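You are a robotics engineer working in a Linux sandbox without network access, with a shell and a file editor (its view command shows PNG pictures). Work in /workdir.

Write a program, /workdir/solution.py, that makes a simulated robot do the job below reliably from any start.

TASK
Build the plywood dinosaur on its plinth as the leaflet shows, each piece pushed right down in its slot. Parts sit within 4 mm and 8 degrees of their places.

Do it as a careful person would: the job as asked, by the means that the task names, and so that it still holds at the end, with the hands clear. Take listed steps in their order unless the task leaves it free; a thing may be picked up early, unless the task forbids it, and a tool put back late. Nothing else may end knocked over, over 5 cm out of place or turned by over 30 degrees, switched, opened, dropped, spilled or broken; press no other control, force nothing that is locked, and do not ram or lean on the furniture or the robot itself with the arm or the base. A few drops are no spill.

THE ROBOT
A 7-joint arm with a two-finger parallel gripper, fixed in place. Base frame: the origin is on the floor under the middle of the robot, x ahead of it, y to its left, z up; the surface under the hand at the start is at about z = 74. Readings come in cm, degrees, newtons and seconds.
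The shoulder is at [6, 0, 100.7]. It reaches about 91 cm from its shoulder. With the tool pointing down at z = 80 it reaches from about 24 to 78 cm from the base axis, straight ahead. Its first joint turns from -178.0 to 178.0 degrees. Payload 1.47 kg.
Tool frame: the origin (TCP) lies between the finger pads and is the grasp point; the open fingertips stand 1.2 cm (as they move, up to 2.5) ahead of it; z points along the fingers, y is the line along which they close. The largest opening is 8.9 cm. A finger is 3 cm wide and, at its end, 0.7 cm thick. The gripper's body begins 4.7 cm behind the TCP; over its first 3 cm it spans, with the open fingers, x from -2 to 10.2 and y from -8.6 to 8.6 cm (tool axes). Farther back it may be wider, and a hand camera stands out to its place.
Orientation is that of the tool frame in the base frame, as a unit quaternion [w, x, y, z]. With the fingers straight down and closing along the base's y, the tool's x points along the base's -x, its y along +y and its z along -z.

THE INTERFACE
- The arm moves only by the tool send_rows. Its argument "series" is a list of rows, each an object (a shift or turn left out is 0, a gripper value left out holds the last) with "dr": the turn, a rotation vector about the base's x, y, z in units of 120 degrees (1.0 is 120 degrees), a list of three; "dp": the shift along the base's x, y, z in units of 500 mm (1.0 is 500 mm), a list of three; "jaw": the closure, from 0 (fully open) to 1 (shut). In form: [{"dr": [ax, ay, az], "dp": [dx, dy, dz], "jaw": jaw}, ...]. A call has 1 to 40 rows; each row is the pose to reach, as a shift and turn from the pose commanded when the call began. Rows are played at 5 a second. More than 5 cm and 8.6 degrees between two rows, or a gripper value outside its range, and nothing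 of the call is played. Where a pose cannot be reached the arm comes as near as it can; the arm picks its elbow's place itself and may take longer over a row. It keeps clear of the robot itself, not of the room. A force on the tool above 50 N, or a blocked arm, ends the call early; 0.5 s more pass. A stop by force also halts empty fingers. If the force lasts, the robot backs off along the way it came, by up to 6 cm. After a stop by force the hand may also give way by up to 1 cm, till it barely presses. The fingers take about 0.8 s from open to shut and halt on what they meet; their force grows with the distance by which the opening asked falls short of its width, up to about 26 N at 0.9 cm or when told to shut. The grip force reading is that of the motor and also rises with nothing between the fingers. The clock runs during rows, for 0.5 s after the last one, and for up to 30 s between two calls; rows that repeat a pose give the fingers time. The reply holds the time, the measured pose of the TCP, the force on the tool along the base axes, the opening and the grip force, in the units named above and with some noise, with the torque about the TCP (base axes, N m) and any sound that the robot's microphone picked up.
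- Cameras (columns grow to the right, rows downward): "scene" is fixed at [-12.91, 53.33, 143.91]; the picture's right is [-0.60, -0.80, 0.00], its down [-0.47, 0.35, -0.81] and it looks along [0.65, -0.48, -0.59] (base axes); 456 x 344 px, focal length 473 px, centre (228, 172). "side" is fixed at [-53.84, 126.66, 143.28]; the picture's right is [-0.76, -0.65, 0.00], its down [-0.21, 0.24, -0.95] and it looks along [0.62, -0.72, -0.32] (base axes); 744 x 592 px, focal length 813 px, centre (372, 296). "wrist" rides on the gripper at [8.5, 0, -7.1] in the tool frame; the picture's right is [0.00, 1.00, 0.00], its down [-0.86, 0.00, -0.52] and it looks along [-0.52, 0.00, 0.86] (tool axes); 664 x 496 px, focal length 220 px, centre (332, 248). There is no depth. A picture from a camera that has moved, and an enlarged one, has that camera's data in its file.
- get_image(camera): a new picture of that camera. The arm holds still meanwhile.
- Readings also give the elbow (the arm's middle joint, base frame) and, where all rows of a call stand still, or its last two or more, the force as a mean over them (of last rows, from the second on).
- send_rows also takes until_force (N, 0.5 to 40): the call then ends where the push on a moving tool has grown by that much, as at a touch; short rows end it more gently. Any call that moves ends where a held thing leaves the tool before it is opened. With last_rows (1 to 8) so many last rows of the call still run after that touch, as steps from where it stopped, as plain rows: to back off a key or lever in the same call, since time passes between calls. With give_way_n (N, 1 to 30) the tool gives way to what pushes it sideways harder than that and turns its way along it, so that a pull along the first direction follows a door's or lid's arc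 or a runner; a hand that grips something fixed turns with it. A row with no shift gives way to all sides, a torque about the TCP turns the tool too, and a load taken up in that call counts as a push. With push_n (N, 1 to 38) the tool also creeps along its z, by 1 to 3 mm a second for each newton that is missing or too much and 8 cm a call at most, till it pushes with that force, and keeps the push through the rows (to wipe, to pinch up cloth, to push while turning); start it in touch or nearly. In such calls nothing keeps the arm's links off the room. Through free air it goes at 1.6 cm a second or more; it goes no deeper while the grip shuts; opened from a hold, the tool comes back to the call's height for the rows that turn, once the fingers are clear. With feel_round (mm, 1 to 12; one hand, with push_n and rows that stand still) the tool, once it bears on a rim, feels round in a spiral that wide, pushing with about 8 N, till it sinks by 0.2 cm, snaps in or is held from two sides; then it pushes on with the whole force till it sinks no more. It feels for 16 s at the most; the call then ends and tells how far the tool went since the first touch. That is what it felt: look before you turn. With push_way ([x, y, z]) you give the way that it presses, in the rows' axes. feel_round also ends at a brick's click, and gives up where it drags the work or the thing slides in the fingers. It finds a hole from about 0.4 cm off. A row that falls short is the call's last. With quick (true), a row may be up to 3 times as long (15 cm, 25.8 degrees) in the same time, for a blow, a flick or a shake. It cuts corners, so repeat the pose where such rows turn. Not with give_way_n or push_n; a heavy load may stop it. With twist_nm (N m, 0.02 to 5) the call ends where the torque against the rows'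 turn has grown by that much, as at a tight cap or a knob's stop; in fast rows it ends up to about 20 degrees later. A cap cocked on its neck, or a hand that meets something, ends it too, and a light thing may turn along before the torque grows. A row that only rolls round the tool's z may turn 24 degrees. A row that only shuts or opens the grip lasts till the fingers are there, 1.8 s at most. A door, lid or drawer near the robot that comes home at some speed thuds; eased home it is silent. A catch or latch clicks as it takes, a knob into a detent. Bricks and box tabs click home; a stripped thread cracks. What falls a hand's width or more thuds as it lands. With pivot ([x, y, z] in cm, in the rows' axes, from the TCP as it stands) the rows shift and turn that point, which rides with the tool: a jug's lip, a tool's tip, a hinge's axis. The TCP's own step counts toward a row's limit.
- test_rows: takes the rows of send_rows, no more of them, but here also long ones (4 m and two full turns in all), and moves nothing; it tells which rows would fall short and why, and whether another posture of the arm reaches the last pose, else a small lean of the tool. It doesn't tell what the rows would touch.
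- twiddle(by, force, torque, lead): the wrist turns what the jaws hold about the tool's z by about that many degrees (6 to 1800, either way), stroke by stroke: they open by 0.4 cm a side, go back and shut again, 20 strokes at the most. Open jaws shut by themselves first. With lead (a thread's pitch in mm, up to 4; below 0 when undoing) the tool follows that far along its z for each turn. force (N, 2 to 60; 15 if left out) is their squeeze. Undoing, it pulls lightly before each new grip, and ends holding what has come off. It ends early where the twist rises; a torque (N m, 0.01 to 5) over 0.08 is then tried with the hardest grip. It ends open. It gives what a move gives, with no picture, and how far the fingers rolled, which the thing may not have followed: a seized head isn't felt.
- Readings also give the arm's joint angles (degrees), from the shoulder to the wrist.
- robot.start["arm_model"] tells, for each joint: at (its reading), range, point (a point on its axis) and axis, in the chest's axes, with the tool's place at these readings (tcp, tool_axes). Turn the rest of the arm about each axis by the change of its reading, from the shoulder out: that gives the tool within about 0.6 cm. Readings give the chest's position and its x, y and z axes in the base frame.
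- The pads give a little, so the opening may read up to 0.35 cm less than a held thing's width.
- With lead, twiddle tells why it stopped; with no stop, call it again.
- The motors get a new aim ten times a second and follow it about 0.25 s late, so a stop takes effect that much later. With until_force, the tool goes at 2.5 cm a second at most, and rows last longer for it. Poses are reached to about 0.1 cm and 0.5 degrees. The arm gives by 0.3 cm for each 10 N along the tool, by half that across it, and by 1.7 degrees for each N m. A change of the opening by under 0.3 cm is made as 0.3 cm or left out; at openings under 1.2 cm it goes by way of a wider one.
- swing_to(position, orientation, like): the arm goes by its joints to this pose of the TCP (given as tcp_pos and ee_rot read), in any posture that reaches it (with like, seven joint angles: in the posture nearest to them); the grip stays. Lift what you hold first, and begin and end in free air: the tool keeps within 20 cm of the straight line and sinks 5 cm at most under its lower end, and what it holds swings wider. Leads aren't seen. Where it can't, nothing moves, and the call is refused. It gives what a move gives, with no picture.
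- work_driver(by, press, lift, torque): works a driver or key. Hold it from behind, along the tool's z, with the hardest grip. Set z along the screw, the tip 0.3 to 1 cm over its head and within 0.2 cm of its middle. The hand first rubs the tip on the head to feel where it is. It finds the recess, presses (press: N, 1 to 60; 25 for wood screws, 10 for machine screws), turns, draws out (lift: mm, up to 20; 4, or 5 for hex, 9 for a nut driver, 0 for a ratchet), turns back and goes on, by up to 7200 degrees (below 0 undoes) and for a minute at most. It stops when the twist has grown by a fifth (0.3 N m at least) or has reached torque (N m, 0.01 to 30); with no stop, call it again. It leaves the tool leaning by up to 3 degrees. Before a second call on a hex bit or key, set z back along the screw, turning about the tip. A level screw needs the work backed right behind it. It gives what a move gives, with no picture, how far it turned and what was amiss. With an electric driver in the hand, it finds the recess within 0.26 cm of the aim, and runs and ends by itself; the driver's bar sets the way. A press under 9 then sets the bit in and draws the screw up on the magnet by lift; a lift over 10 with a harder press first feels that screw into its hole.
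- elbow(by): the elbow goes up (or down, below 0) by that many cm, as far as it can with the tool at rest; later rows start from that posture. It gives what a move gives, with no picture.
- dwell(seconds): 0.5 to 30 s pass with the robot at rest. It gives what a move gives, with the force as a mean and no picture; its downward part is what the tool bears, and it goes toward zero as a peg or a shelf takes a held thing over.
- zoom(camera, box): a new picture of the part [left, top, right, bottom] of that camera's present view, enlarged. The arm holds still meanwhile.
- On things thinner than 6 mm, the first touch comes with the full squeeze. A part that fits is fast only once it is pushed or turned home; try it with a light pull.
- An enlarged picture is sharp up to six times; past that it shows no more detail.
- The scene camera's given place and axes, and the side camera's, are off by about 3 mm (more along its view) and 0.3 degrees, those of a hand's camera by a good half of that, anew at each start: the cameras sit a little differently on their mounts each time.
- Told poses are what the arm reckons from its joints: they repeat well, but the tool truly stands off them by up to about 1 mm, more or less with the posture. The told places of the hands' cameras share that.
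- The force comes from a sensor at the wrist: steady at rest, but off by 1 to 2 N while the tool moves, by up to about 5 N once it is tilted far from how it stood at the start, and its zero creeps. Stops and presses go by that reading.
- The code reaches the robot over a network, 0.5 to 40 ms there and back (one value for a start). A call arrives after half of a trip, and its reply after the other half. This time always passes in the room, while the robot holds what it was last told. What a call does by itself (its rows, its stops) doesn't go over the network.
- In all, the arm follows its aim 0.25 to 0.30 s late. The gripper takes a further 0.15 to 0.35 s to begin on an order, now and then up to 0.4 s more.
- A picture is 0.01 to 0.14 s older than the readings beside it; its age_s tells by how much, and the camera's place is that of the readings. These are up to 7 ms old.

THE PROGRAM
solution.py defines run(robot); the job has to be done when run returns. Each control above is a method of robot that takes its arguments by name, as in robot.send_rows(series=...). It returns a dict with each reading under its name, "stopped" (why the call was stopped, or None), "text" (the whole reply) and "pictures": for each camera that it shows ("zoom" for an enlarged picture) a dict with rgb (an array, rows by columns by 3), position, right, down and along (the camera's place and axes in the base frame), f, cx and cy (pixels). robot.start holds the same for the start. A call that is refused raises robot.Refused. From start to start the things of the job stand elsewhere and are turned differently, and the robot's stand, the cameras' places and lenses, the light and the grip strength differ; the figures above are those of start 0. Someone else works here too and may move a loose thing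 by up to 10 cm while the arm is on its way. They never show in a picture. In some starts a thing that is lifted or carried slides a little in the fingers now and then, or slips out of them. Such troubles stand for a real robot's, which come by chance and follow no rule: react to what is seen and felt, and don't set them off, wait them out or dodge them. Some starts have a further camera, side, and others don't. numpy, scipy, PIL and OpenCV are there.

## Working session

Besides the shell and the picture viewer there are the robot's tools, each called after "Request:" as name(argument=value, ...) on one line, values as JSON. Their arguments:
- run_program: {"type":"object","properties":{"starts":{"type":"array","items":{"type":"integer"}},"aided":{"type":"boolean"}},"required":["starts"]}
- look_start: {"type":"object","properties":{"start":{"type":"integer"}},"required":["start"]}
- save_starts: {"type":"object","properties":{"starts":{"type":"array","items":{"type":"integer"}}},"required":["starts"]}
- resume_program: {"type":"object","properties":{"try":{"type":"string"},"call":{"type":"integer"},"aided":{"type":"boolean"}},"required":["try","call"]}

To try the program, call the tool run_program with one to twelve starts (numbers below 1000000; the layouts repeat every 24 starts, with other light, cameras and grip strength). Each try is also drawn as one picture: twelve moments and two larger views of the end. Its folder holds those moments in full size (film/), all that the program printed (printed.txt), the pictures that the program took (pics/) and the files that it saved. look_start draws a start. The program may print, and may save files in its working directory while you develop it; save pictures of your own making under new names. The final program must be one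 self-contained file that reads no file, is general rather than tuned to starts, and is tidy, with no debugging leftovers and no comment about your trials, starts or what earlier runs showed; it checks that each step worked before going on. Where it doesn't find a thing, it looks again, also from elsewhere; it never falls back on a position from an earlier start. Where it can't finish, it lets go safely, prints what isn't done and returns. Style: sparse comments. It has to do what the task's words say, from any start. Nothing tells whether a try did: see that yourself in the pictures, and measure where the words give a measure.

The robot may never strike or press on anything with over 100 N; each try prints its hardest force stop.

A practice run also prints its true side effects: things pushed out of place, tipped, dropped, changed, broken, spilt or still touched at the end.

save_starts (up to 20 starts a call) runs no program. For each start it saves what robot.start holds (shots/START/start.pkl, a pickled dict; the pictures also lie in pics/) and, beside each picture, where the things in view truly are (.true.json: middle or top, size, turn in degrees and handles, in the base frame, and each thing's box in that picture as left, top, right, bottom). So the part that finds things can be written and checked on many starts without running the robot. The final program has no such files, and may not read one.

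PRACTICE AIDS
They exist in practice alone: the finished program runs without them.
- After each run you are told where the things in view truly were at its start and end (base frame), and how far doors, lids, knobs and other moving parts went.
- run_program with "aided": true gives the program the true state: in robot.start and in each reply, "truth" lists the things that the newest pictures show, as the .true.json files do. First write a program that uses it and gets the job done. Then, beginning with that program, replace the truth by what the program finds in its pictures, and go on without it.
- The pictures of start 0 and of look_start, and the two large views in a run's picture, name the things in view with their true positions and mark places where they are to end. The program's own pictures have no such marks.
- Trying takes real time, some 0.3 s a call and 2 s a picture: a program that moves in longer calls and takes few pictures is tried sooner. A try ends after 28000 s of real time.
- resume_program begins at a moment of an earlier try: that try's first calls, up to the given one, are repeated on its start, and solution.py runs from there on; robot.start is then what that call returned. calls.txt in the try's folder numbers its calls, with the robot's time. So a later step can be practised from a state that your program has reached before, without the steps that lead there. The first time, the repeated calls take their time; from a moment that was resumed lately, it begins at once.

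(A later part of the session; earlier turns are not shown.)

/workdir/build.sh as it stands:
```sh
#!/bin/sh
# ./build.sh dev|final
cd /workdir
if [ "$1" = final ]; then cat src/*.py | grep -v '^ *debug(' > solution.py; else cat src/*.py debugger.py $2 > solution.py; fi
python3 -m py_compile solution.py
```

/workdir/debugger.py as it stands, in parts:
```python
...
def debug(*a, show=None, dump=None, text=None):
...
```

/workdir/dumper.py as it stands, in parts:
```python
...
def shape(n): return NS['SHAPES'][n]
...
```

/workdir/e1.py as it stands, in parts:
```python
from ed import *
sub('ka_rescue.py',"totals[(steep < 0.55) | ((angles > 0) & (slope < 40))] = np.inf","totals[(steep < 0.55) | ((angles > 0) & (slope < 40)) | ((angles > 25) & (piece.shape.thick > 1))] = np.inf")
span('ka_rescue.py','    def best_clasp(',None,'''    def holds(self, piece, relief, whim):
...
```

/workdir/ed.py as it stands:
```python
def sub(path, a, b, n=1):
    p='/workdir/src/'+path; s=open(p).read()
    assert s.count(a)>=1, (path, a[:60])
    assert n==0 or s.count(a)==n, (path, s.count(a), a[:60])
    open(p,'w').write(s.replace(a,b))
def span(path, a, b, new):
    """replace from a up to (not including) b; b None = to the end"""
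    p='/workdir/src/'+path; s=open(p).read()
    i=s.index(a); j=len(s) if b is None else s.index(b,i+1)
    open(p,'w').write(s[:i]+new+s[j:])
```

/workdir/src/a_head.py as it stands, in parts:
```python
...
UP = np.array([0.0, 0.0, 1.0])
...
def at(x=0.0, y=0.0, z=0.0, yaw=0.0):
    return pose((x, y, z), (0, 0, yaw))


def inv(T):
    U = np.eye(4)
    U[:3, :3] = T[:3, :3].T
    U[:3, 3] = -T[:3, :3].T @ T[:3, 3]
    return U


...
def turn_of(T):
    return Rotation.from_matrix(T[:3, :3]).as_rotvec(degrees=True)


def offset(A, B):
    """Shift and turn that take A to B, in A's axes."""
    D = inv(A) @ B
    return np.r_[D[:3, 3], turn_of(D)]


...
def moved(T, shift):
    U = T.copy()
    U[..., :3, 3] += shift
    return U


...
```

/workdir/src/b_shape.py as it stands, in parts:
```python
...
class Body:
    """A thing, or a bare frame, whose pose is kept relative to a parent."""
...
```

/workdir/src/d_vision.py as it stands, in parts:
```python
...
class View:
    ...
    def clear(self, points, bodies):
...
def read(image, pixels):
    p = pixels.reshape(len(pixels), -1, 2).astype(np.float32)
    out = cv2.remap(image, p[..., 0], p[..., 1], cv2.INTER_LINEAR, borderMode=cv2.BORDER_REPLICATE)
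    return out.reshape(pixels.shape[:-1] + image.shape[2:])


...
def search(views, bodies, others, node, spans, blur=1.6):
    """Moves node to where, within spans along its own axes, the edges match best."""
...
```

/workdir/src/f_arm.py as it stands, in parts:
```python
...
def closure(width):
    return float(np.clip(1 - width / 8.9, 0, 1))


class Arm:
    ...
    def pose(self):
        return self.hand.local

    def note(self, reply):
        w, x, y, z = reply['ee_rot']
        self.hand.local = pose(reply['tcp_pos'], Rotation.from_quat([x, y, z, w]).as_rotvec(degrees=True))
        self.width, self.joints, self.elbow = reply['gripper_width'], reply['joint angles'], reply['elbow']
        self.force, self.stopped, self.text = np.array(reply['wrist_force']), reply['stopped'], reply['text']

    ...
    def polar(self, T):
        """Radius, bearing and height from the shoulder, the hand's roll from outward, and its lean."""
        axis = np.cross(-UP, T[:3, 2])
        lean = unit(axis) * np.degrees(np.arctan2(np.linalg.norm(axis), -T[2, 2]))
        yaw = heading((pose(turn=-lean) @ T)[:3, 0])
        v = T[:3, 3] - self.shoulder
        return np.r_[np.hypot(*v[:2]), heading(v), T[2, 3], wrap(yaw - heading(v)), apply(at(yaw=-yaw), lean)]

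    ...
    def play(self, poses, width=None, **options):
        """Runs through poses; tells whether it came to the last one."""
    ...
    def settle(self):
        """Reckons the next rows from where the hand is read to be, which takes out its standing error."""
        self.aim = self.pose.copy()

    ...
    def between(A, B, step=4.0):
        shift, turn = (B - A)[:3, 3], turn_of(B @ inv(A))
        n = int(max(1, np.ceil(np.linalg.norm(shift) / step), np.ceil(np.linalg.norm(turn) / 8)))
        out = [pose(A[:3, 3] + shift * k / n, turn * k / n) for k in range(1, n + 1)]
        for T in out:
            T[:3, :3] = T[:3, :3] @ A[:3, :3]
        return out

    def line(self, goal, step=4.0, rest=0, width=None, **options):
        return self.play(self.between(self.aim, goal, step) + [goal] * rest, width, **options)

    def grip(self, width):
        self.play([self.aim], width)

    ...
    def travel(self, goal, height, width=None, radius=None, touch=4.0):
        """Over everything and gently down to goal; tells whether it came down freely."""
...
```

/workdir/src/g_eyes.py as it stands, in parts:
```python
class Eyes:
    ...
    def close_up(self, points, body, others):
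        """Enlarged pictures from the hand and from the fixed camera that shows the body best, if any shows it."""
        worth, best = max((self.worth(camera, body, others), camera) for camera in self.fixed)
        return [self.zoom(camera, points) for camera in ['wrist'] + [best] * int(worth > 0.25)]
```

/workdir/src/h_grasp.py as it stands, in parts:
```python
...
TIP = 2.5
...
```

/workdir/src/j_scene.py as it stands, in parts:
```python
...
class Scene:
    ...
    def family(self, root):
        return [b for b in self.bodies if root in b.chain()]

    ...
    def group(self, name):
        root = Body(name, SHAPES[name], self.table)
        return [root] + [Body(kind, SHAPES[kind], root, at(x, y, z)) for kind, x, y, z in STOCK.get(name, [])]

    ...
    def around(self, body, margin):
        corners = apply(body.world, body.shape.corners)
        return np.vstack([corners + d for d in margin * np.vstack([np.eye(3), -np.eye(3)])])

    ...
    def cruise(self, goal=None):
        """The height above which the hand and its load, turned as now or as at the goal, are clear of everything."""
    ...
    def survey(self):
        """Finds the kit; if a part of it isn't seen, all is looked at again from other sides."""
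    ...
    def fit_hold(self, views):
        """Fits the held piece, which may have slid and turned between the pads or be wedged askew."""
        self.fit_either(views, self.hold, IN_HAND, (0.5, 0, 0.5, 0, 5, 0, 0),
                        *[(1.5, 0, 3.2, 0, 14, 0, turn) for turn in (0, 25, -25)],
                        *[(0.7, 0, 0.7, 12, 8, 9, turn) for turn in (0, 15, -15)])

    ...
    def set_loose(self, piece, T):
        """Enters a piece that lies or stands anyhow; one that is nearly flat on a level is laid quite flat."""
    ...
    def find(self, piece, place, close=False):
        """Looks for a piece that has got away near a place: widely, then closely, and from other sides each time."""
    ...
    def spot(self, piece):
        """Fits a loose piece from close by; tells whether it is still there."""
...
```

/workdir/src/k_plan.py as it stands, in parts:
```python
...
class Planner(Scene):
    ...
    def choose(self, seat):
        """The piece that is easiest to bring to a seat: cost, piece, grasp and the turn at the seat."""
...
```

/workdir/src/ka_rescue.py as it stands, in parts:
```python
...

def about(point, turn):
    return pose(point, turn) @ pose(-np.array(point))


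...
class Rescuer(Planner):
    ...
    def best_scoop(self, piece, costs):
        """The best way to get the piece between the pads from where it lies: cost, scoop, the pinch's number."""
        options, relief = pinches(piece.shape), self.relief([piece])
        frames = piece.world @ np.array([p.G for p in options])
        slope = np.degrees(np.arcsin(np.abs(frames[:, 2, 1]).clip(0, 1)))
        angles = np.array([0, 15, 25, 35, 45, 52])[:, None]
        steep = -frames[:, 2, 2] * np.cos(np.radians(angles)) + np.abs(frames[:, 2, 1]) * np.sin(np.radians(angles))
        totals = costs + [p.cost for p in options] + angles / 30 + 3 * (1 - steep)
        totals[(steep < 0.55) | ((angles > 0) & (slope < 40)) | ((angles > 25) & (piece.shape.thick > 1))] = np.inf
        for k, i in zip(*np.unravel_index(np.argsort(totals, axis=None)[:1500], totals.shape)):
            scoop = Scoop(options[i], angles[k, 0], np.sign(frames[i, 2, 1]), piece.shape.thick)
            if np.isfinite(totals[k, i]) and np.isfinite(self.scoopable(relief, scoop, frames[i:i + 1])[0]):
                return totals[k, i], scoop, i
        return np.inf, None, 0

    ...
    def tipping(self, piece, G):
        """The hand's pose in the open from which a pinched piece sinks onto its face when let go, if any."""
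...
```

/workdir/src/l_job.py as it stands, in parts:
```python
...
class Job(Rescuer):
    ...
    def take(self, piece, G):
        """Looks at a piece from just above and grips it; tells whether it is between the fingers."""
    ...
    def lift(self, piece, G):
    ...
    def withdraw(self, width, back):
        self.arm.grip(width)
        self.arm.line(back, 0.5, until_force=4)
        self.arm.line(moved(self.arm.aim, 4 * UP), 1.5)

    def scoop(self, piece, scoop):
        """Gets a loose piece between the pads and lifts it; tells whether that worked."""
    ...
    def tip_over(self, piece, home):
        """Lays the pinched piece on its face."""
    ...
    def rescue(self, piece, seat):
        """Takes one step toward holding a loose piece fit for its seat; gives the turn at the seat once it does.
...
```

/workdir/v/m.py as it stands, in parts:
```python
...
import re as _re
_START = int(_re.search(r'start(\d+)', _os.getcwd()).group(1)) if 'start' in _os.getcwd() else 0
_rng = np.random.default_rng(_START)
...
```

View /workdir/v/a.png

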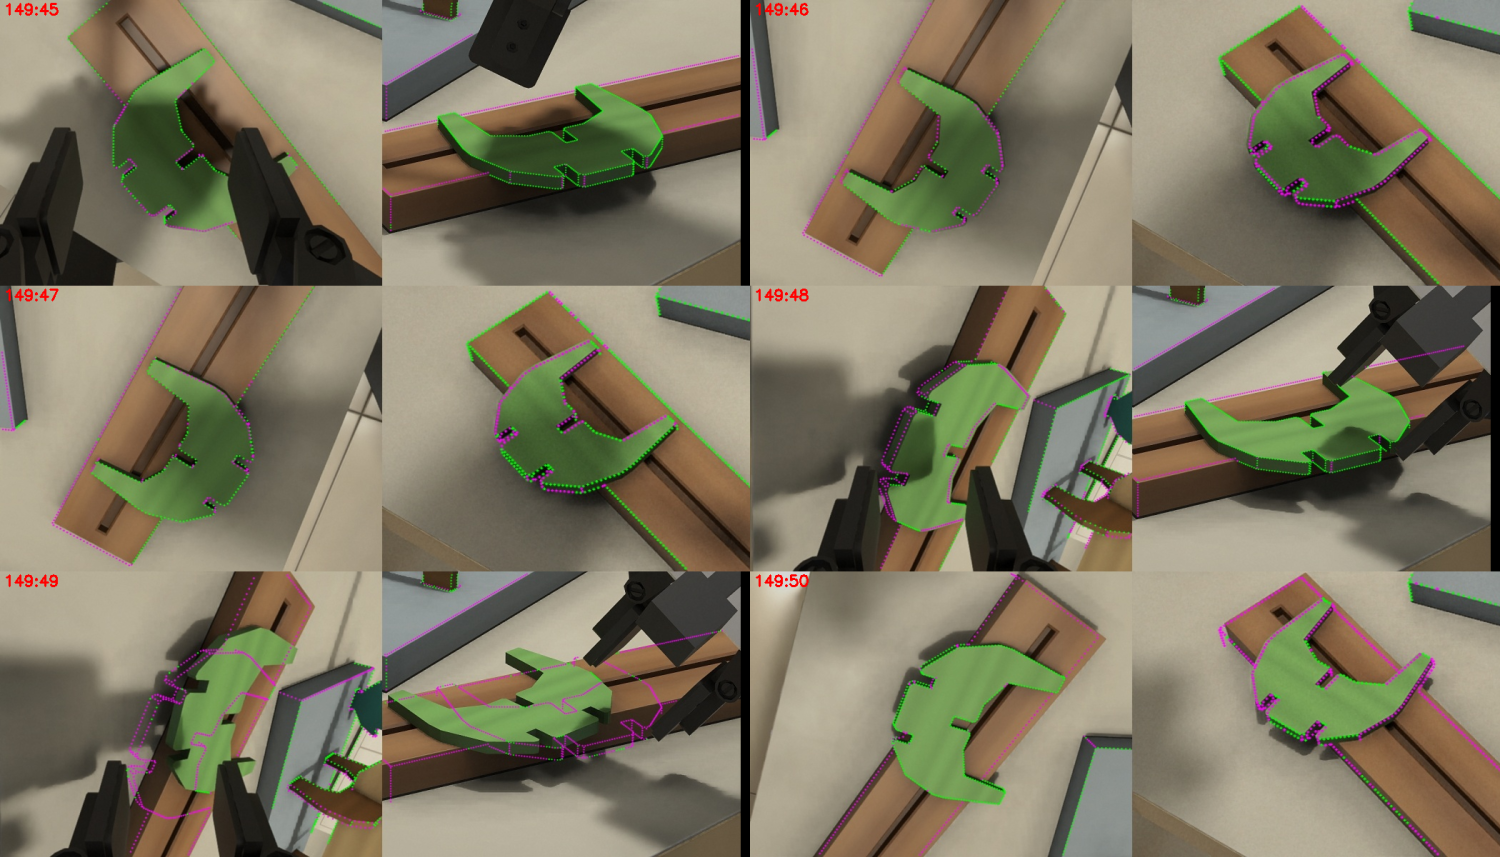

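```bash
cd /workdir && cat > sc.py <<'E'
import glob,re,sys
for f in sorted(sum([glob.glob('runs/%s*/log.txt'%r) for r in sys.argv[1:]],[])):
    L=open(f).read().split('\n')
    for i,l in enumerate(L):
        m=re.search(r'SCOOP (.*?) (\d+) ([\d.]+) \[(.*?)\]',l)
        if m and int(m[2])>0:
            out=''
            for j in range(i+1,min(i+22,len(L))):
                if 'FOUND' in L[j] or 'rescue' in L[j]: break
                if re.search(r'play 1 \{\} 0 ',L[j]):
                    F=re.search(r'F \[(.*?)\] w ([\d.]+)',L[j]); w2=re.search(r'w ([\d.]+)',L[j+1])
                    out='Fz %5.1f w %s -> %s'%(float(F[1].split()[2]),F[2],w2[1] if w2 else '?')
                    for k in range(j,min(j+25,len(L))):
                        if 'SLIP' in L[k] or 'FOUND' in L[k]: out+=' LOST'; break
                        h=re.search(r'(fit hold|presented \[.*?\] \[.*?\]) \[(.*?)\]',L[k])
                        if h: out+=' hold '+' '.join(h[2].split()); break
                    break
            if out: print(f[5:-8],l.split()[0].rjust(4),m[1].ljust(12),m[2],m[3][:4],out)
E
python3 sc.py 03; cat src/f_arm.py
```

```text
033_start148  213 small rib    52 1.35 Fz  10.1 w 1.87 -> 0.59 hold -0.21 -0.05 -0.14 1.35 -3. -0.18
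033_start148  283 large rib    52 1.35 Fz  10.7 w 1.6 -> 0.0 LOST
033_start148  304 large rib    52 1.35 Fz   9.9 w 0.0 -> 0.0 LOST
033_start148  349 large rib    52 1.35 Fz   8.6 w 1.56 -> 0.59 hold -0.2 0.04 -0.24 -1.72 -3.36 0.86
033_start148  423 large rib    52 1.35 Fz   3.4 w 1.17 -> 0.59 hold 0.27 0.01 0.19 0.04 -1.43 0.18
033_start149  135 head         52 1.35 Fz   2.3 w 3.77 -> 3.74 LOST
033_start149  197 head         52 1.35 Fz   0.0 w 3.66 -> 3.66 LOST
033_start149  241 head         52 1.35 Fz   0.4 w 3.63 -> 3.63 LOST
033_start149  296 head         52 1.35 Fz   2.5 w 3.74 -> 3.63 LOST
033_start149  337 head         52 1.35 Fz  10.5 w 2.52 -> 1.96 hold 0.54 0.03 -0.55 0.15 -1.53 -0.44
033_start150  149 head         52 1.35 Fz   8.9 w 2.48 -> 1.96 hold 0.11 -0.01 -0.14 0.4 2. -0.95
033_start176  479 tail spikes  52 1.35 Fz  11.6 w 1.43 -> 0.61 hold -0.07 -0.06 0.22 -0.46 0.33 0.58
033_start177  425 orange plate 52 1.35 Fz   9.5 w 0.0 -> 0.0 LOST
033_start177  467 orange plate 52 1.35 Fz  10.4 w 1.64 -> 0.6 hold -0.01 0.07 -0. -0.27 0.12 -0.15
033_start178  264 yellow plate 52 1.35 Fz  12.1 w 1.48 -> 0.59 hold 0.05 0.07 0.31 -0.43 -3.42 -0.32
033_start178  482 orange plate 52 1.35 Fz  10.0 w 1.68 -> 0.59 hold -0.02 -0.06 -0.6 0.31 1.65 0.38
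033_start178  672 tail spikes  52 1.35 Fz  10.5 w 1.48 -> 0.59 LOST
033_start179  408 orange plate 35 1.35 Fz   6.3 w 1.12 -> 0.59 LOST
033_start192   98 narrow leg   52 1.35 Fz   6.5 w 1.72 -> 0.6 hold -0.1 -0.06 -0.27 0.23 0.64 -0.1
033_start192  172 fern         52 1.35 Fz   7.7 w 1.72 -> 0.6 hold -0.06 -0.08 -0.15 0.65 0.39 0.09
033_start193   78 wide leg     52 1.35 Fz   6.7 w 1.77 -> 0.6 hold 0. -0.06 -0.41 0.09 -2.57 -0.14
036_start217  337 orange plate 52 1.35 Fz   7.0 w 1.43 -> 0.65 hold -0.14 0.03 -0.34 -0.12 -0.22 -0.02
036_start217  459 yellow plate 52 1.35 Fz  10.7 w 1.43 -> 0.59 hold -0.1 -0.03 -0.19 0.03 0.36 -0.14
037_start192   57 wide leg     52 1.35 Fz   6.9 w 1.83 -> 0.6 hold -0.06 -0.07 -0.18 0.82 0.03 0.11
037_start192  127 narrow leg   52 1.35 Fz   6.9 w 1.76 -> 0.6 hold -0.03 0.08 -0.21 0.45 0.07 0.16
037_start192  205 fern         52 1.35 Fz   8.3 w 1.6 -> 0.64 hold 0.11 0.02 -0.29 0.63 0.2 -0.16
037_start193   81 wide leg     52 1.35 Fz   5.9 w 1.63 -> 0.6 hold -0.14 -0.1 -0.22 1.14 -0.51 0.01
037_start193  157 narrow leg   52 1.35 Fz   5.6 w 1.61 -> 0.64 hold 0.15 0.07 -0.32 -1.02 0.4 0.07
037_start193  230 fern         52 1.35 Fz   7.7 w 1.61 -> 0.6 hold -0.26 -0.03 -0.13 0.47 0.31 -0.07
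037_start194  146 fern         52 1.35 Fz   9.8 w 1.81 -> 0.59 hold 0.08 0.03 0.29 0.24 -0.07 -0.15
037_start194  253 backbone     52 1.35 Fz   6.5 w 1.67 -> 0.59 hold 0.08 0.08 -0.4 -0.63 4.56 0.08
038_start148  190 small rib    52 1.35 Fz   8.9 w 1.79 -> 0.62 hold -0.44 0.06 -0.4 -11.28 -9.97 1.09
038_start148  260 large rib    52 1.35 Fz   8.2 w 1.99 -> 0.0 LOST
038_start148  281 large rib    52 1.35 Fz   1.0 w 0.0 -> ? LOST
038_start148  311 large rib    52 1.35 Fz   4.0 w 1.17 -> 0.62 hold -0.25 0.06 -0.65 -10.81 3.83 4.43
038_start148  485 large rib    52 1.35 Fz   1.0 w 0.0 -> ? LOST
038_start148  493 large rib    52 1.35 Fz   7.0 w 1.99 -> 0.59 hold 0.06 0. -0.49 -0.43 4.86 0.28
038_start149  296 large rib    52 1.35 Fz  10.9 w 1.04 -> 0.0 LOST
038_start149  321 large rib    52 1.35 Fz   5.4 w 1.04 -> 0.0 LOST
038_start149  364 large rib    52 1.35 Fz   0.2 w 0.0 -> ? LOST
038_start149  388 large rib    52 1.35 Fz   8.1 w 1.55 -> 0.0 LOST
038_start149  409 large rib    52 1.35 Fz   8.0 w 1.37 -> 0.0 LOST
038_start149  459 large rib    52 1.35 Fz   0.2 w 0.0 -> 0.0 LOST
038_start149  479 large rib    52 1.35 Fz   7.3 w 1.7 -> 0.0 LOST
038_start149  522 large rib    52 1.35 Fz   8.8 w 2.07 -> 0.59 LOST
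038_start149  549 large rib    52 1.35 Fz   7.0 w 0.0 -> 0.0 LOST
038_start149  569 large rib    35 1.35 Fz   3.9 w 1.33 -> 0.59 hold -0.08 0.05 -0.37 0.35 8.62 -0.69
038_start149  711 small rib    52 1.35 Fz   8.6 w 1.81 -> 0.0 LOST
038_start149  752 small rib    52 1.35 Fz   9.2 w 1.92 -> 0.0 LOST
038_start149  778 small rib    52 1.35 Fz   9.3 w 1.89 -> 0.59 hold -0.04 -0.13 -0.15 0.53 -3.73 0.21
038_start150  257 large rib    35 2.3 Fz   7.7 w 0.65 -> 0.6 hold 0.16 0.05 0.79 -0.05 -0.47 -0.06
038_start150  378 small rib    52 1.35 Fz   5.2 w 1.76 -> 0.6 hold 0.05 0.08 -0.18 -1.04 0.6 -0.22
038_start175  496 yellow plate 52 1.35 Fz  11.3 w 1.92 -> 0.6 LOST
038_start175  559 yellow plate 52 1.35 Fz  11.6 w 1.84 -> 0.6 hold -0.24 0.07 1.31 -0.03 -0.38 -0.01
038_start175  671 orange plate 52 1.35 Fz  11.0 w 1.92 -> 0.6 hold 0.18 -0.07 0.62 -0.14 -1.06 -0.06
038_start176  247 yellow plate 52 1.35 Fz   1.0 w 0.0 -> 0.0 LOST
038_start176  289 yellow plate 52 1.35 Fz  12.3 w 1.5 -> 0.61 hold -0.08 -0.02 -0.06 0.21 -1.19 -0.09
038_start176  560 tail spikes  52 1.35 Fz  10.6 w 1.36 -> 0.61 hold 0.09 0.06 -0.32 0.19 -0.53 0.02
038_start178  254 yellow plate 52 1.35 Fz  10.3 w 1.4 -> 0.59 hold -0.02 -0.1 -0.12 -0.08 1.4 0.24
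038_start178  583 yellow plate 52 1.35 Fz  10.2 w 1.43 -> 0.59 hold -0.05 0.11 -0.03 0. -0.71 -0.02
038_start179  601 tail spikes  52 1.35 Fz   9.5 w 1.44 -> 0.59 hold 0.07 0.06 -0.45 0.13 0.27 0.12
038_start179  676 tail spikes  52 1.35 Fz   9.7 w 1.48 -> 0.59 hold 0.07 0.09 0.03 1.01 1.07 -0.18
# ---------------------------------------------------------------- the arm

DOWN = pose(turn=(180, 0, 0))
ARM_LENGTH, WRIST_BACK, WRIST_ASIDE = 64.9, 24.7, 7.6
SWEEP_RADIUS = 60


class Trouble(Exception):
    pass


class Blocked(Trouble):
    pass


class Misfit(Trouble):
    pass


class Slip(Exception):
    pass


def hand_pose(place, yaw, lean=(0, 0, 0)):
    """Fingers down and the camera's side toward yaw, then leant by a turn about level axes."""
    return at(*place, yaw) @ pose(turn=lean) @ DOWN


def closure(width):
    return float(np.clip(1 - width / 8.9, 0, 1))


class Arm:
    def __init__(self, robot):
        self.robot = robot
        start = robot.start
        self.shoulder = np.array(start['chest position']) + start['arm_model']['point'][0]
        self.hand = Body('hand')
        self.note(start)
        self.aim = self.pose.copy()

    @property
    def pose(self):
        return self.hand.local

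    def note(self, reply):
        w, x, y, z = reply['ee_rot']
        self.hand.local = pose(reply['tcp_pos'], Rotation.from_quat([x, y, z, w]).as_rotvec(degrees=True))
        self.width, self.joints, self.elbow = reply['gripper_width'], reply['joint angles'], reply['elbow']
        self.force, self.stopped, self.text = np.array(reply['wrist_force']), reply['stopped'], reply['text']

    def screens(self):
        joints = [self.shoulder - 30 * UP, self.shoulder, np.array(self.elbow),
                  apply(self.pose, [0, 0, -WRIST_BACK])]
        links = []
        for a, b, r in zip(joints, joints[1:], (11, 8, 7)):
            d = b - a
            T = at(*a, heading(d)) @ pose(turn=(0, -np.degrees(np.arcsin(unit(d)[2])), 0))
            far = np.linalg.norm(d) + r - 2
            links.append((Shape([(-6, -r), (far, -r), (far, r), (-6, r)], 2 * r), T))
        return hand_screens(self.pose, self.width) + links

    def slack(self, T):
        """How much more the arm could stretch with the tool at T."""
        v = T[..., :3, 3] - WRIST_BACK * T[..., :3, 2] - self.shoulder
        axial = np.sum(v * T[..., :3, 2], -1)
        across = np.sqrt(np.maximum(np.sum(v * v, -1) - axial ** 2, 0))
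        return ARM_LENGTH - np.hypot(axial, across - WRIST_ASIDE)

    def strain(self, poses, rise):
        """A cost for each pose, infinite where the arm can't take it or can't rise from it."""
        out = unit((poses[:, :3, 3] - self.shoulder) * [1, 1, 0])
        y, z = poses[:, :3, 1], poses[:, :3, 2]
        roll = np.abs(np.degrees(np.arctan2(np.sum(y * out, 1), np.cross(y, out)[:, 2])))
        tilt = np.degrees(np.arccos(np.clip(-z[:, 2], -1, 1)))
        slack = np.minimum(self.slack(poses), self.slack(at(z=rise) @ poses))
        wrist = np.linalg.norm((poses[:, :3, 3] - WRIST_BACK * z - self.shoulder)[:, :2], axis=1)
        possible = (roll + tilt / 2 < 160) & (slack > 0.7) & (wrist > 19)
        cost = (roll / 600 + 0.25 * np.maximum(2.5 - slack, 0) + 0.15 * np.maximum(28 - wrist, 0)
                + 0.004 * tilt * np.maximum(roll + tilt - 150, 0))
        return np.where(possible, cost, np.inf)

    def polar(self, T):
        """Radius, bearing and height from the shoulder, the hand's roll from outward, and its lean."""
        axis = np.cross(-UP, T[:3, 2])
        lean = unit(axis) * np.degrees(np.arctan2(np.linalg.norm(axis), -T[2, 2]))
        yaw = heading((pose(turn=-lean) @ T)[:3, 0])
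        v = T[:3, 3] - self.shoulder
        return np.r_[np.hypot(*v[:2]), heading(v), T[2, 3], wrap(yaw - heading(v)), apply(at(yaw=-yaw), lean)]

    def from_polar(self, p):
        place = apply(at(*self.shoulder[:2], 0, p[1]), [p[0], 0, p[2]])
        return hand_pose(place, p[1] + p[3], p[4:])

    def play(self, poses, width=None, **options):
        """Runs through poses; tells whether it came to the last one."""
        for i in range(0, len(poses), 40):
            part = poses[i:i + 40]
            rows = [{'dp': ((T - self.aim)[:3, 3] / 50).tolist(),
                     'dr': (turn_of(T @ inv(self.aim)) / 120).tolist()} for T in part]
            if width is not None:
                rows[0]['jaw'] = closure(width)
            self.note(self.robot.send_rows(series=rows, **options))
            debug('play', len(rows), options, width, 'off', (self.pose - part[-1])[:3, 3], 'F', self.force, 'w', self.width, self.stopped, text=self.text)
            if self.stopped or 'out of reach' in self.text:
                self.settle()
                if 'left the tool' in (self.stopped or ''):
                    raise Slip('a piece slipped from the fingers')
                return False
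            self.aim = part[-1].copy()
        return True

    def settle(self):
        """Reckons the next rows from where the hand is read to be, which takes out its standing error."""
        self.aim = self.pose.copy()

    @staticmethod
    def between(A, B, step=4.0):
        shift, turn = (B - A)[:3, 3], turn_of(B @ inv(A))
        n = int(max(1, np.ceil(np.linalg.norm(shift) / step), np.ceil(np.linalg.norm(turn) / 8)))
        out = [pose(A[:3, 3] + shift * k / n, turn * k / n) for k in range(1, n + 1)]
        for T in out:
            T[:3, :3] = T[:3, :3] @ A[:3, :3]
        return out

    def line(self, goal, step=4.0, rest=0, width=None, **options):
        return self.play(self.between(self.aim, goal, step) + [goal] * rest, width, **options)

    def grip(self, width):
        self.play([self.aim], width)

    def strayed(self):
        return max(abs(self.joints[2]), abs(wrap(self.joints[0] - self.polar(self.pose)[1]))) > 70

    def raise_elbow(self):
        self.note(self.robot.elbow(by=40))
        debug('ELBOW', self.joints)
        self.settle()

    def unwind(self, height):
        """Rises and takes the plain posture, elbow up, so that no joint runs into its end."""
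        _, bearing, level, roll = self.polar(self.aim)[:4]
        for radius in (44, 34):
            goal = self.from_polar([radius, bearing, max(level, height + 5), np.clip(roll, -150, 150), 0, 0, 0])
            self.play(self.route(goal, height + 5))
            self.raise_elbow()
            x, y, z, w = Rotation.from_matrix(goal[:3, :3]).as_quat()
            like = [bearing, 0, 0, 105, 0, 75, -self.polar(goal)[3]]
            with contextlib.suppress(self.robot.Refused):
                self.note(self.robot.swing_to(position=goal[:3, 3].tolist(), orientation=[w, x, y, z], like=like))
                debug('UNWOUND', self.joints, text=self.text)
                return self.settle()

    def route(self, goal, height, radius=None):
        """Poses that lead up to height and round the shoulder to above the goal."""
        a, b = self.polar(self.aim), self.polar(goal)
        a[3] = wrap(a[3] + self.joints[6]) - self.joints[6]
        b[1] = a[1] + wrap(b[1] - a[1])
        corners = [p.copy() for p in (a, a, a, b, b)]
        for p in corners[1:]:
            p[2] = max(p[2], height)
        for p in corners[2:4]:
            p[0] = radius or min(p[0], max(SWEEP_RADIUS, min(a[0], b[0])))
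        path = [self.aim]
        for p, q in zip(corners, corners[1:]):
            d = np.abs(q - p)
            far = np.linalg.norm([d[0], np.radians(d[1]) * max(p[0], q[0]), d[2]])
            turn = np.linalg.norm([q[1] + q[3] - p[1] - p[3], *d[4:]])
            n = int(np.ceil(max(far / 3.8, turn / 7.8) - 1e-3))
            for k in range(1, n + 1):
                s = p + (q - p) * k / n
                while self.slack(self.from_polar(s)) < 0.5:
                    s[0] -= 0.3
                path += self.between(path[-1], self.from_polar(s), 4.8)
        return path[1:] + path[-1:]

    def travel(self, goal, height, width=None, radius=None, touch=4.0):
        """Over everything and gently down to goal; tells whether it came down freely."""
        if self.strayed():
            self.raise_elbow()
        if width and self.strayed():
            self.unwind(height)
        if not self.play(self.route(goal, height, radius), width):
            if not self.stopped:
                self.unwind(height)
            if self.stopped or not self.play(self.route(goal, height, radius), width):
                raise Trouble('the arm was held up on its way (%s)' % (self.stopped or 'out of reach'))
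        self.settle()
        return (self.aim - goal)[2, 3] < 0.2 or self.line(goal, 1.0, rest=1, until_force=touch)
```

```bash
cd /workdir && cat src/j_scene.py src/i_job.py src/g_eyes.py
```

```text
# ---------------------------------------------------------------- what is where

TABLE_BELOW_SHOULDER = 26.7

# Spreads of a pose: x, y, z, and the turns about them.
ON_TABLE = (0.4, 0.4, 0.08, 0.08, 0.08, 1.5)
IN_SLOT = (0.08, 0.04, 0.04, 0.8, 0.5, 0.5)
IN_HAND = (0.3, 0.05, 0.3, 0.3, 3.0, 0.3)
WOBBLE = (0.06, 0.06, 0.06, 0.04, 0.04, 0.04)


class Scene:
    """The model of the kit, kept up with the cameras."""

    def __init__(self, robot):
        self.arm = Arm(robot)
        self.eyes = Eyes(robot, self.arm)
        self.table = Body('table', local=at(z=self.arm.shoulder[2] - TABLE_BELOW_SHOULDER))
        self.hold = Body('hold', parent=self.arm.hand)
        self.bodies = []
        self.seats = []
        self.origins = {}
        self.rng = np.random.default_rng(0)

    @property
    def floor(self):
        return self.table.local[2, 3]

    def within(self, points, margin, also=()):
        """Which points lie in the convex patch that the kit's bases span, with some further corners."""
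        corners = [apply(b.world, b.shape.corners)[:, :2] for b in self.bases()]
        sides = ConvexHull(np.vstack(corners + list(also))).equations
        return np.all(points[:, :2] @ sides[:, :2].T + sides[:, 2] < margin, 1)

    def bases(self):
        return [b for b in self.bodies if b.shape.colour in ('blue', 'rack')]

    def family(self, root):
        return [b for b in self.bodies if root in b.chain()]

    def root(self, body):
        return body.chain()[-2]

    def group(self, name):
        root = Body(name, SHAPES[name], self.table)
        return [root] + [Body(kind, SHAPES[kind], root, at(x, y, z)) for kind, x, y, z in STOCK.get(name, [])]

    def level(self, root):
        """The root's pose, set flat on the table."""
        return at(*root.local[:2, 3], 0, heading(root.local[:3, 0]))

    def around(self, body, margin):
        corners = apply(body.world, body.shape.corners)
        return np.vstack([corners + d for d in margin * np.vstack([np.eye(3), -np.eye(3)])])

    def locate(self, views, group, centre, span, facing=None, least=0.3):
        """Looks for a group all over the pictures and leaves it where it fits best."""
        root = group[0]
        others = [b for b in self.bodies if b not in group]
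        size = np.ptp(root.shape.corners[:, :2], axis=0)
        small = size.max() < 12
        before, root.local = root.local, np.eye(4)
        found = []
        for T in sightings(views, root, group, others, centre, span, 0.6 if small else 1.0, facing):
            root.put(self.table, T)
            spans = (1.2, 1.2, 0, 0, 0, 15) if small else (*np.maximum(size / 10, 1.8), 0, 0, 0, 5)
            search(views, group, others + group, root, spans)
            refine(views, group, others + group, {root: (1, 1, 0, 0, 0, 4)}, (6, 3))
            fits = match(views, group, others + group), colour_match(views, group, others + group)
            debug('  candidate', root.name, root.world[:2, 3], heading(root.world[:3, 0]), np.array(fits))
            found.append((fits[0] + fits[1], fits, root.local))
        _, fits, T = max(found, key=lambda f: f[0], default=(0, (0, 0), None))
        good = min(fits) > least and sum(fits) > 0.85
        root.local = T if good else before
        if good:
            self.origins[root] = root.middle
        return good

    def lookout(self, bearing, roll, radius=48, lean=0, frame=None):
        height = max(self.floor + 29, self.cruise())
        width = None if self.family(self.hold) else 2.6
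        self.arm.travel(self.arm.from_polar([radius, bearing, height, roll, 0, -lean, 0]), height, width)
        return self.eyes.picture('wrist') if frame is None else self.eyes.zoom('wrist', frame)

    def cruise(self, goal=None):
        """The height above which the hand and its load, turned as now or as at the goal, are clear of everything."""
        tops = [apply(b.world, b.shape.corners)[:, 2].max() for b in self.bodies
                if self.hold not in b.chain() and b.name != 'leaflet']
        hand = self.arm.pose
        points = [[[10, 0, -4], [0, 7, -4], [0, -7, -4], [0, 0, 4]]]
        points += [apply(inv(hand) @ b.world, b.shape.corners) for b in self.family(self.hold)]
        hang = max(-np.min(np.vstack(points) @ T[2, :3]) for T in (hand, hand if goal is None else goal))
        return max(tops, default=self.floor) + 3 + max(hang, 4)

    def survey(self):
        """Finds the kit; if a part of it isn't seen, all is looked at again from other sides."""
        arm, eyes = self.arm, self.eyes
        views = [eyes.view(camera, picture) for camera, picture in eyes.first.items()]
        ahead = np.array([apply(at(*arm.shoulder[:2], self.floor, a), [r, 0, 0])
                          for r in range(30, 72, 2) for a in range(-30, 91, 2)])
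        for view in views:
            view.mount.white = table_tint([view], ahead)
        centre = arm.shoulder + [25, 15, 0]
        plinth = self.group('plinth')
        bearing = heading(plinth[0].middle - arm.shoulder) if self.locate(views, plinth, centre, 70) else 30
        for roll, radius in ((90, 48), (45, 54), (130, 42)):
            views += [self.lookout(bearing + 32, roll, radius), self.lookout(bearing, 0, radius, 2700 / roll + 15),
                      self.lookout(bearing - 32, -roll, radius)]
            self.bodies, missing = [], []
            for name in ('plinth', 'rib rack', 'plate rack', 'backbone rack', 'head'):
                group = self.group(name)
                if self.locate(views, group, centre, 75):
                    self.bodies += group
                    self.calibrate(views)
                else:
                    missing.append(name)
            debug('match', missing, [round(match([v], self.bodies, self.bodies), 2) for v in views], show=(views, self.bodies))
            if not missing:
                self.seats = seating(self.bodies[0])
                leaflet = self.group('leaflet')
                if self.locate(views, leaflet, self.bodies[0].middle, 45, bearing, 0.6):
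                    self.bodies += leaflet
                debug('leaflet', len(self.bodies), show=(views, self.bodies))
                return
            if 'plinth' not in missing:
                bearing = heading(self.bodies[0].middle - arm.shoulder)
            views = [eyes.picture(camera) for camera in eyes.fixed]
        raise Trouble('the %s was not found' % missing[0])

    def calibrate(self, views):
        """Fits the cameras' mounts and the table's height to the things found so far."""
        free = {v.slack: WOBBLE for v in views if v.mount.name == 'wrist'}
        free.update({m: (0.2,) * 6 if name == 'wrist' else (0.4,) * 3 + (0.3,) * 3
                     for name, m in self.eyes.mounts.items()})
        free[self.table] = (0, 0, 0.5, 0, 0, 0)
        prior = {node: node.rest for node in free}
        free.update({b: (1, 1, 0, 0, 0, 3) for b in self.bodies if b.parent is self.table})
        refine(views, self.bodies, self.bodies, free, (8, 5, 3, 2, 2), prior)
        debug('calibrated table %.2f' % self.floor, list(self.eyes.mounts))

    def shows(self, views, piece):
        """Whether the better pictures show a piece as it is modelled."""
        scores = [match([v], [piece], self.bodies) + colour_match([v], [piece], self.bodies) for v in views]
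        return np.mean(sorted(scores)[-1 - len(views) // 4:]) > 1.0

    def fit_either(self, views, node, spreads, *searches):
        """Fits node from where it is, then after ever wider searches, which have to match clearly better.
        A search is six spans and a first turn within the piece's plane."""
        group, start, fits = self.family(node), node.local, []
        for *spans, turn in ((0,) * 7, *searches):
            blur = 2.5 if len(fits) < 2 else 4.0
            node.local = start @ pose(turn=(0, turn, 0))
            search(views, group, self.bodies, node, spans, blur)
            refine(views, group, self.bodies, {node: np.maximum(spreads, np.array(spans) / 4)}, (3 * blur, 4, 2))
            fits.append((match(views, group, self.bodies) - min(0.05 * len(fits), 0.1), node.local))
            if max(f[0] for f in fits) > (0.75 if len(fits) < 3 else 0.6):
                break
        debug('  either', [round(f[0], 2) for f in fits])
        node.local = max(fits, key=lambda f: f[0])[1]

    def fit_hold(self, views):
        """Fits the held piece, which may have slid and turned between the pads or be wedged askew."""
        self.fit_either(views, self.hold, IN_HAND, (0.5, 0, 0.5, 0, 5, 0, 0),
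                        *[(1.5, 0, 3.2, 0, 14, 0, turn) for turn in (0, 25, -25)],
                        *[(0.7, 0, 0.7, 12, 8, 9, turn) for turn in (0, 15, -15)])

    def fit(self, views, root):
        """Fits a group, its pieces one by one, and what the hand holds."""
        group, held = self.family(root), self.family(self.hold)
        debug(dump=(self, views, root))
        free = {**{b: IN_SLOT for b in group}, root: ON_TABLE}
        free.update({v.slack: WOBBLE for v in views if v.mount.name != 'wrist'})
        prior = {**{b: b.rest for b in group}, root: self.level(root)}
        if held:
            free[self.hold] = IN_HAND
            self.fit_hold(views)
        search(views, group, self.bodies, root, (0.3, 0.3, 0, 0, 0, 1), 2.5)
        refine(views, group + held, self.bodies, free, (8, 4, 2), prior)

    def relocate(self, root):
        """Looks from above for a group that is no longer where it was."""
        arm = self.arm
        group = self.family(root)
        radius, bearing = arm.polar(at(*root.middle) @ DOWN)[:2]
        views = []
        for roll in (60, -60, 0):
            views.append(self.lookout(bearing + roll / 8, roll, np.clip(radius, 40, 55)))
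            views += [self.eyes.picture(camera) for camera in self.eyes.fixed[:1] if roll == 60]
            if self.locate(views, group, root.middle, 16 if roll else 40):
                debug('RELOCATED', root.name, show=(views, self.bodies))
                return
        if root in self.bases():
            raise Trouble('the %s was not found again' % root.name)
        self.find(root, root.middle)

    def set_loose(self, piece, T):
        """Enters a piece that lies or stands anyhow; one that is nearly flat on a level is laid quite flat."""
        T = T @ at(*piece.shape.middle)
        flat = pose(turn=np.degrees(np.cross(T[:3, 1] * np.sign(T[2, 1]), UP)))[:3, :3] @ T[:3, :3]
        for level in (0, 1.8, 2.0):
            z = self.floor + level + piece.shape.thick / 2
            if abs(T[2, 1]) > 0.9975 and abs(T[2, 3] - z) < 0.1 + 0.15 * (level == 0):
                T[:3, :3], T[2, 3] = flat, z
        piece.parent = Body('loose', None, self.table, inv(self.table.world) @ T)
        piece.local = piece.rest = at(*-piece.shape.middle)

    def look_round(self, place, turn, frame=None):
        """Pictures of a place from three sides and from the fixed cameras."""
        arm, eyes = self.arm, self.eyes
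        radius, bearing = arm.polar(at(*place) @ DOWN)[:2]
        bearings = [heading(b.middle - arm.shoulder) for b in self.bases()]
        views = []
        for side in (1, 0, -1) if arm.polar(arm.pose)[3] > 0 else (-1, 0, 1):
            toward = np.clip(bearing + 8 * side, min(bearings) - 3, max(bearings) + 3)
            views.append(self.lookout(toward, 80 * side + turn, np.clip(radius - 6 * abs(side), 34, 58), frame=frame))
            if len(views) == 1:
                views += [eyes.picture(c) if frame is None else eyes.zoom(c, frame) for c in eyes.fixed]
        return views

    def find(self, piece, place, close=False):
        """Looks for a piece that has got away near a place: widely, then closely, and from other sides each time."""
        guesses = [piece.world]
        self.bodies.remove(piece)
        piece.parent = self.table
        for seat in self.seats:
            seat.piece = None if seat.piece is piece else seat.piece
        size = np.linalg.norm(piece.shape.high - piece.shape.low)
        for span, turn in [(0, 0)] * close + [(26, 0), (26, 35), (50, -35), (50, 0)]:
            near = place
            if span:
                views = self.look_round(place, turn)
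                debug(dump=(self, views, piece, place))
                share, T = Hunt(views, piece.shape, self.bodies, place, self.floor).best(span)
                debug('  hunted %.2f' % share, apply(T, piece.shape.middle), T[:3, 1], show=(views, self.bodies + [Body('', piece.shape, None, T)]))
                near, guesses = apply(T, piece.shape.middle), [T]
            views = self.look_round(near, turn, near + (size / 2 + 4) * np.vstack([np.eye(3), -np.eye(3)]))
            debug(dump=(self, views, piece, near))
            share, T = Hunt(views, piece.shape, self.bodies, near, self.floor).best(size / 4 + 4, guesses)
            debug('  FOUND %.2f' % share, apply(T, piece.shape.middle), T[:3, 1], show=(views, self.bodies + [Body('', piece.shape, None, T)]))
            if share > 0.47:
                self.set_loose(piece, T)
                self.bodies.append(piece)
                return
        raise Trouble('the %s has fallen and was not found' % piece.name)

    def spot(self, piece):
        """Fits a loose piece from close by; tells whether it is still there."""
        views = self.eyes.close_up(self.around(piece, 2), piece, self.bodies)
        flat = abs(piece.world[2, 1]) > 0.9999
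        spreads = (0.3, 0.04, 0.3, 0.2, 3, 0.2) if flat else (0.2, 0.2, 0.2, 1.5, 1.5, 1.5)
        before = piece.parent.local
        self.fit_either(views, piece.parent, spreads, (0.3, 0.2 * (not flat), 0.3, 0, 4, 0, 0), (1.2, 0, 1.2, 0, 15, 0, 0))
        debug('  spot', offset(before, piece.parent.local), scores(self, views, piece, piece), show=(views, self.bodies))
        return match(views, [piece], self.bodies) > 0.4


# ---------------------------------------------------------------- the leaflet

FOOT = 0.8
STEPS = [('wide leg', 'narrow leg', 'fern'), ('backbone',), ('head',), ('small rib', 'large rib'),
         ('yellow plate', 'orange plate'), ('tail spikes',)]


class Seat:
    """A piece's place on its base, how far it slides in, and where along it a push is borne."""

    def __init__(self, kind, base, local, depth, push_x=0.0):
        self.kind, self.base, self.local, self.depth, self.push_x = kind, base, local, depth, push_x
        self.piece, self.seen = None, False
        self.step = next((i for i, kinds in enumerate(STEPS) if kind in kinds), None)
        self.turns = (0,) if kind in ('backbone', 'head') else (0, 180)
        # A firm push on the neck or the tail would tip the backbone out of its legs.
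        self.delicate = kind in ('head', 'tail spikes')
        self.touch = 1.0 if self.delicate else 3.0
        self.play = (1, 0.3, 0.3) if kind == 'backbone' else (2.5, 2.5, 2.5)

    @property
    def world(self):
        return self.base.piece.world @ self.local

    def sits(self, lax=1.0):
        D, middle = inv(self.world) @ self.piece.world, self.piece.shape.middle
        far, turn = np.linalg.norm(apply(D, middle) - middle), np.linalg.norm(turn_of(D))
        debug('  check', self.kind, np.array([far, turn]))
        return far < 0.27 * lax and turn < lax * (1.2 if self.kind == 'backbone' else 5.5)

    def catch(self, piece):
        """Takes on a fallen piece of its kind that stands in its slot; tells whether it does."""
        if piece.name == self.kind and not self.piece and self.base.piece:
            for T in [piece.world @ at(yaw=turn) for turn in self.turns]:
                error = offset(self.world, T)
                if np.hypot(*error[:2]) < 0.8 and error[2] < self.depth - 0.3 and np.linalg.norm(error[3:]) < 25:
                    piece.put(self.base.piece, T)
                    self.piece = piece
                    return True
        return False


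def footing(base):
    seat = Seat(base.name, None, None, 0)
    seat.piece = base
    return seat


def seating(plinth):
    ground = footing(plinth)
    seats = [Seat('wide leg', ground, at(5, 0, FOOT, 90), 2 - FOOT),
             Seat('narrow leg', ground, at(-10, 0, FOOT, 90), 2 - FOOT),
             Seat('fern', ground, at(11.8, -4.2, FOOT), 2 - FOOT)]
    bone = Seat('backbone', ground, at(-2.5, 0, FOOT + 5), 3.1, 1.0)
    ribs = [Seat(kind, bone, at(x, 0, z, 90), 3.2) for kind, x, z in (
        ('small rib', -5, 1.5), ('large rib', 0, 1.8), ('large rib', 5, 2.2), ('small rib', 10, 2.6))]
    plates = [Seat(kind, rib, at(x, 0, z, 90), 2.3) for rib in ribs for x in (-1.8, 1.8)
              for kind, z in [('yellow plate', 4.7) if rib.kind == 'small rib' else ('orange plate', 6.1)]]
    spikes = [Seat('tail spikes', bone, at(x, 0, z, 90), 2.1) for x, z in ((17, 4.0), (21.2, 3.8))]
    return seats + [bone, Seat('head', bone, at(-15, 0, 3.3), 1.3, -0.2)] + ribs + plates + spikes


class Eyes:
    def __init__(self, robot, arm):
        self.robot, self.arm = robot, arm
        self.first = robot.start['pictures']
        self.mounts = {name: Body(name) for name in self.first}
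        self.fixed = [name for name in self.first if name != 'wrist']
        self.wrist = inv(arm.pose) @ View(self.first['wrist'], None).told

    def view(self, camera, picture):
        view = View(picture, self.mounts[camera], self.arm.screens())
        if camera == 'wrist':
            self.wrist = inv(self.arm.pose) @ view.told
        return view

    def picture(self, camera):
        return self.view(camera, self.robot.get_image(camera=camera)['pictures'][camera])

    def expected(self, camera):
        view = View(self.first[camera], self.mounts[camera], self.arm.screens())
        if camera == 'wrist':
            view.told = self.arm.pose @ self.wrist
        return view

    def zoom(self, camera, points):
        view = self.expected(camera)
        pixels = np.clip(view.project(points)[0], 0, view.size)
        low, high = pixels.min(0), pixels.max(0)
        size = view.size * np.clip(np.max((high - low) / view.size), 1 / 6, 1)
        corner = np.clip((low + high - size) / 2, 0, view.size - size)
        box = [int(round(v)) for v in (*corner, *(corner + size))]
        return self.view(camera, self.robot.zoom(camera=camera, box=box)['pictures']['zoom'])

    def worth(self, camera, body, others):
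        """How much of a body a fixed camera shows, how large, and how squarely."""
        view = self.expected(camera)
        points = apply(body.world, body.shape.edge_points(0.5)[:, :3])
        seen = view.inside(view.project(points)[0]) & view.clear(points, [o for o in others if o is not body])
        square = abs(unit(view.world[:3, 3] - body.middle) @ body.world[:3, 1])
        return seen.mean() * view.scale(body.middle) * (0.3 + min(square, 0.7))

    def close_up(self, points, body, others):
        """Enlarged pictures from the hand and from the fixed camera that shows the body best, if any shows it."""
        worth, best = max((self.worth(camera, body, others), camera) for camera in self.fixed)
        return [self.zoom(camera, points) for camera in ['wrist'] + [best] * int(worth > 0.25)]
```

```bash
cd /workdir && python3 - <<'E'
from ed import *
sub('ka_rescue.py',"angles = np.array([0, 15, 25, 35, 45, 52])[:, None]","angles = np.array(ANGLES)[:, None]")
sub('ka_rescue.py',"def about(point, turn):","ANGLES = [0, 15, 25, 35, 45, 52]\n\n\ndef about(point, turn):")
E
cat > main_scoop.py <<'E'


# ---- dev only: scoop trials
import re as _re
_START = int(_re.search(r'start(\d+)', _os.getcwd()).group(1)) if 'start' in _os.getcwd() else 0
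_V = ['slow']
def _scoop(self, piece, scoop):
    arm, G = self.arm, scoop.pinch.G
    debug('SCOOP', piece.name, scoop.angle, TIP - scoop.pinch.near, G[:3, 2], arm.polar(piece.world @ G @ scoop.ready))
    above = moved(piece.world @ G @ scoop.ready, 2.5 * UP)
    if not (arm.travel(above, self.cruise(above), scoop.width) and self.spot(piece)):
        return False
    arm.settle()
    F = piece.world @ G
    ready = F @ scoop.ready
    arm.line(moved(ready, 0.7 * UP), 0.6, rest=1, until_force=3)
    arm.settle()
    if not arm.line(ready, 0.1, rest=1, until_force=2):
        short = (arm.pose - ready)[2, 3] + 0.1
        debug('  short', short)
        if short > 0.6:
            return False
        F = moved(F, short * UP)
        arm.line(F @ scoop.ready)
    arm.line(F @ scoop.under, 0.2, rest=1, until_force=3)
    v = _V[0]; w1 = 0
    try:
        if v == 'slow':
            arm.grip(0); w1 = arm.width
            arm.line(F @ scoop.raised, 0.3, rest=1)
        elif v == 'fast':
            arm.play([arm.aim] + arm.between(arm.aim, F @ scoop.raised, 2.0) + [F @ scoop.raised], 0)
        elif v == 'ramp':
            th, deep = piece.shape.thick, TIP - scoop.pinch.near
            arm.grip(th / np.cos(np.radians(scoop.angle)) + deep * np.tan(np.radians(scoop.angle)) - 0.4); w1 = arm.width
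            path = arm.between(arm.aim, F @ scoop.raised, 0.3)
            a = np.radians(np.linspace(scoop.angle, 0, len(path) + 1)[1:])
            ws = th / np.cos(a) + deep * np.tan(a) - 0.6
            rows = [{'dp': ((T - arm.aim)[:3, 3] / 50).tolist(), 'dr': (turn_of(T @ inv(arm.aim)) / 120).tolist(), 'jaw': closure(w if w > 1.2 else 0)} for T, w in zip(path, ws)][:39]
            arm.note(arm.robot.send_rows(series=rows + rows[-1:])); arm.settle()
    except Slip:
        pass
    ok = abs(arm.width - piece.shape.thick) < 0.3
    _last[:] = [v, scoop.angle, w1, F @ scoop.raised]
    if not ok:
        debug('TRIAL', piece.name, v, scoop.angle, 'w1 %.2f' % w1, 'LOST', G[:3, 2])
        self.withdraw(scoop.width, arm.aim @ at(z=-2.5))
        return False
    self.lift(piece, G)
    return True
_last = []
Job.scoop = _scoop
def _build(self):
    global ANGLES
    self.survey(); arm = self.arm
    kind = _KINDS[_START // 24 % len(_KINDS)]
    seat = [s for s in self.seats if s.kind == kind][0]
    for s in self.seats:
        if s.base.piece is None: s.base.piece = Body('x', None, s.base.base.piece, s.base.local)
    _, piece, G, turn = self.choose(seat)
    while not self.take(piece, G): pass
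    self.lift(piece, G)
    self.tip_over(piece, self.tipping(piece, inv(piece.world) @ arm.pose)); self.find(piece, piece.middle, True)
    t0 = _tm.time(); n = 0
    while n < _COUNT and _tm.time() - t0 < 1500:
        _V[0], top = _VARIANTS[n % len(_VARIANTS)]
        ANGLES = [a for a in (0, 15, 25, 35, 45, 52) if a <= top]
        self.failures = 0.5; _last.clear()
        for k in range(6):
            try:
                turn = self.rescue(piece, seat)
            except Slip:
                self.find(piece, arm.pose[:3, 3]); continue
            except Blocked:
                ANGLES = [0, 15, 25, 35, 45, 52]; continue
            if _last: break
        n += 1
        if self.family(self.hold):
            before = self.hold.local
            views = self.eyes.close_up(self.around(piece, 3), piece, self.bodies); self.fit_hold(views)
            debug('TRIAL', piece.name, _last[0], _last[1], 'w1 %.2f' % _last[2], 'held', offset(before, self.hold.local), show=(views, self.bodies))
            try:
                arm.line(_last[3], 0.5, until_force=2)
                self.set_loose(piece, piece.world)
                self.withdraw(2.2, arm.aim @ at(z=-3))
            except Slip: pass
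            self.find(piece, piece.middle, True)
Job.build = _build
_KINDS = ['large rib', 'small rib']
_VARIANTS = [(v, a) for a in (52, 35) for v in ('slow', 'fast', 'ramp')]
_COUNT = 24
E
sh build.sh dev main_scoop.py; grep -n "clock" runs/038_start149/texts.txt | sed -n 1,3p | cut -c1-300; sed -n 300,308p runs/038_start149/calls.txt | cut -c1-200
```

```text
1:clock: 1.6 | tcp_pos: [16.03, 46.96, 102.98] | ee_rot: [0.0, 0.104, 0.995, -0.002] | wrist_force: [0.1, 0.2, 0.0] | moment: [-0.03, 0.01, 0.0] | gripper_width: 2.55 | finger_force: 0.0 | joint angles: [74.5, 0.4, 3.4, 106.0, -0.1, 73.8, -90.0] | elbow: [7.2, 5.29, 129.99] | joints allow a turn abo
2:clock: 6.1 | tcp_pos: [39.37, 34.47, 103.01] | ee_rot: [-0.148, 0.852, 0.358, 0.353] | wrist_force: [-0.8, 0.0, 0.0] | moment: [-0.01, -0.09, -0.07] | gripper_width: 2.55 | finger_force: 0.0 | joint angles: [37.6, -23.6, 10.2, 150.4, 14.0, 8.1, -10.0] | elbow: [-0.08, -3.5, 129.61] | joints allow 
3:clock: 10.6 | tcp_pos: [52.65, 11.47, 103.02] | ee_rot: [-0.002, 0.788, -0.616, 0.0] | wrist_force: [-0.1, 0.7, -0.5] | moment: [-0.11, -0.02, 0.01] | gripper_width: 2.55 | finger_force: 0.0 | joint angles: [-21.2, 0.1, 35.0, 106.4, 0.0, 73.3, 89.7] | elbow: [11.2, 1.21, 129.99] | joints allow a t
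300 597.6 s zoom
301 599.7 s send_rows
302 601.9 s send_rows
303 604.3 s send_rows
304 605.5 s send_rows
305 606.5 s send_rows
306 608.3 s elbow
307 611.5 s send_rows
308 612.4 s elbow
```

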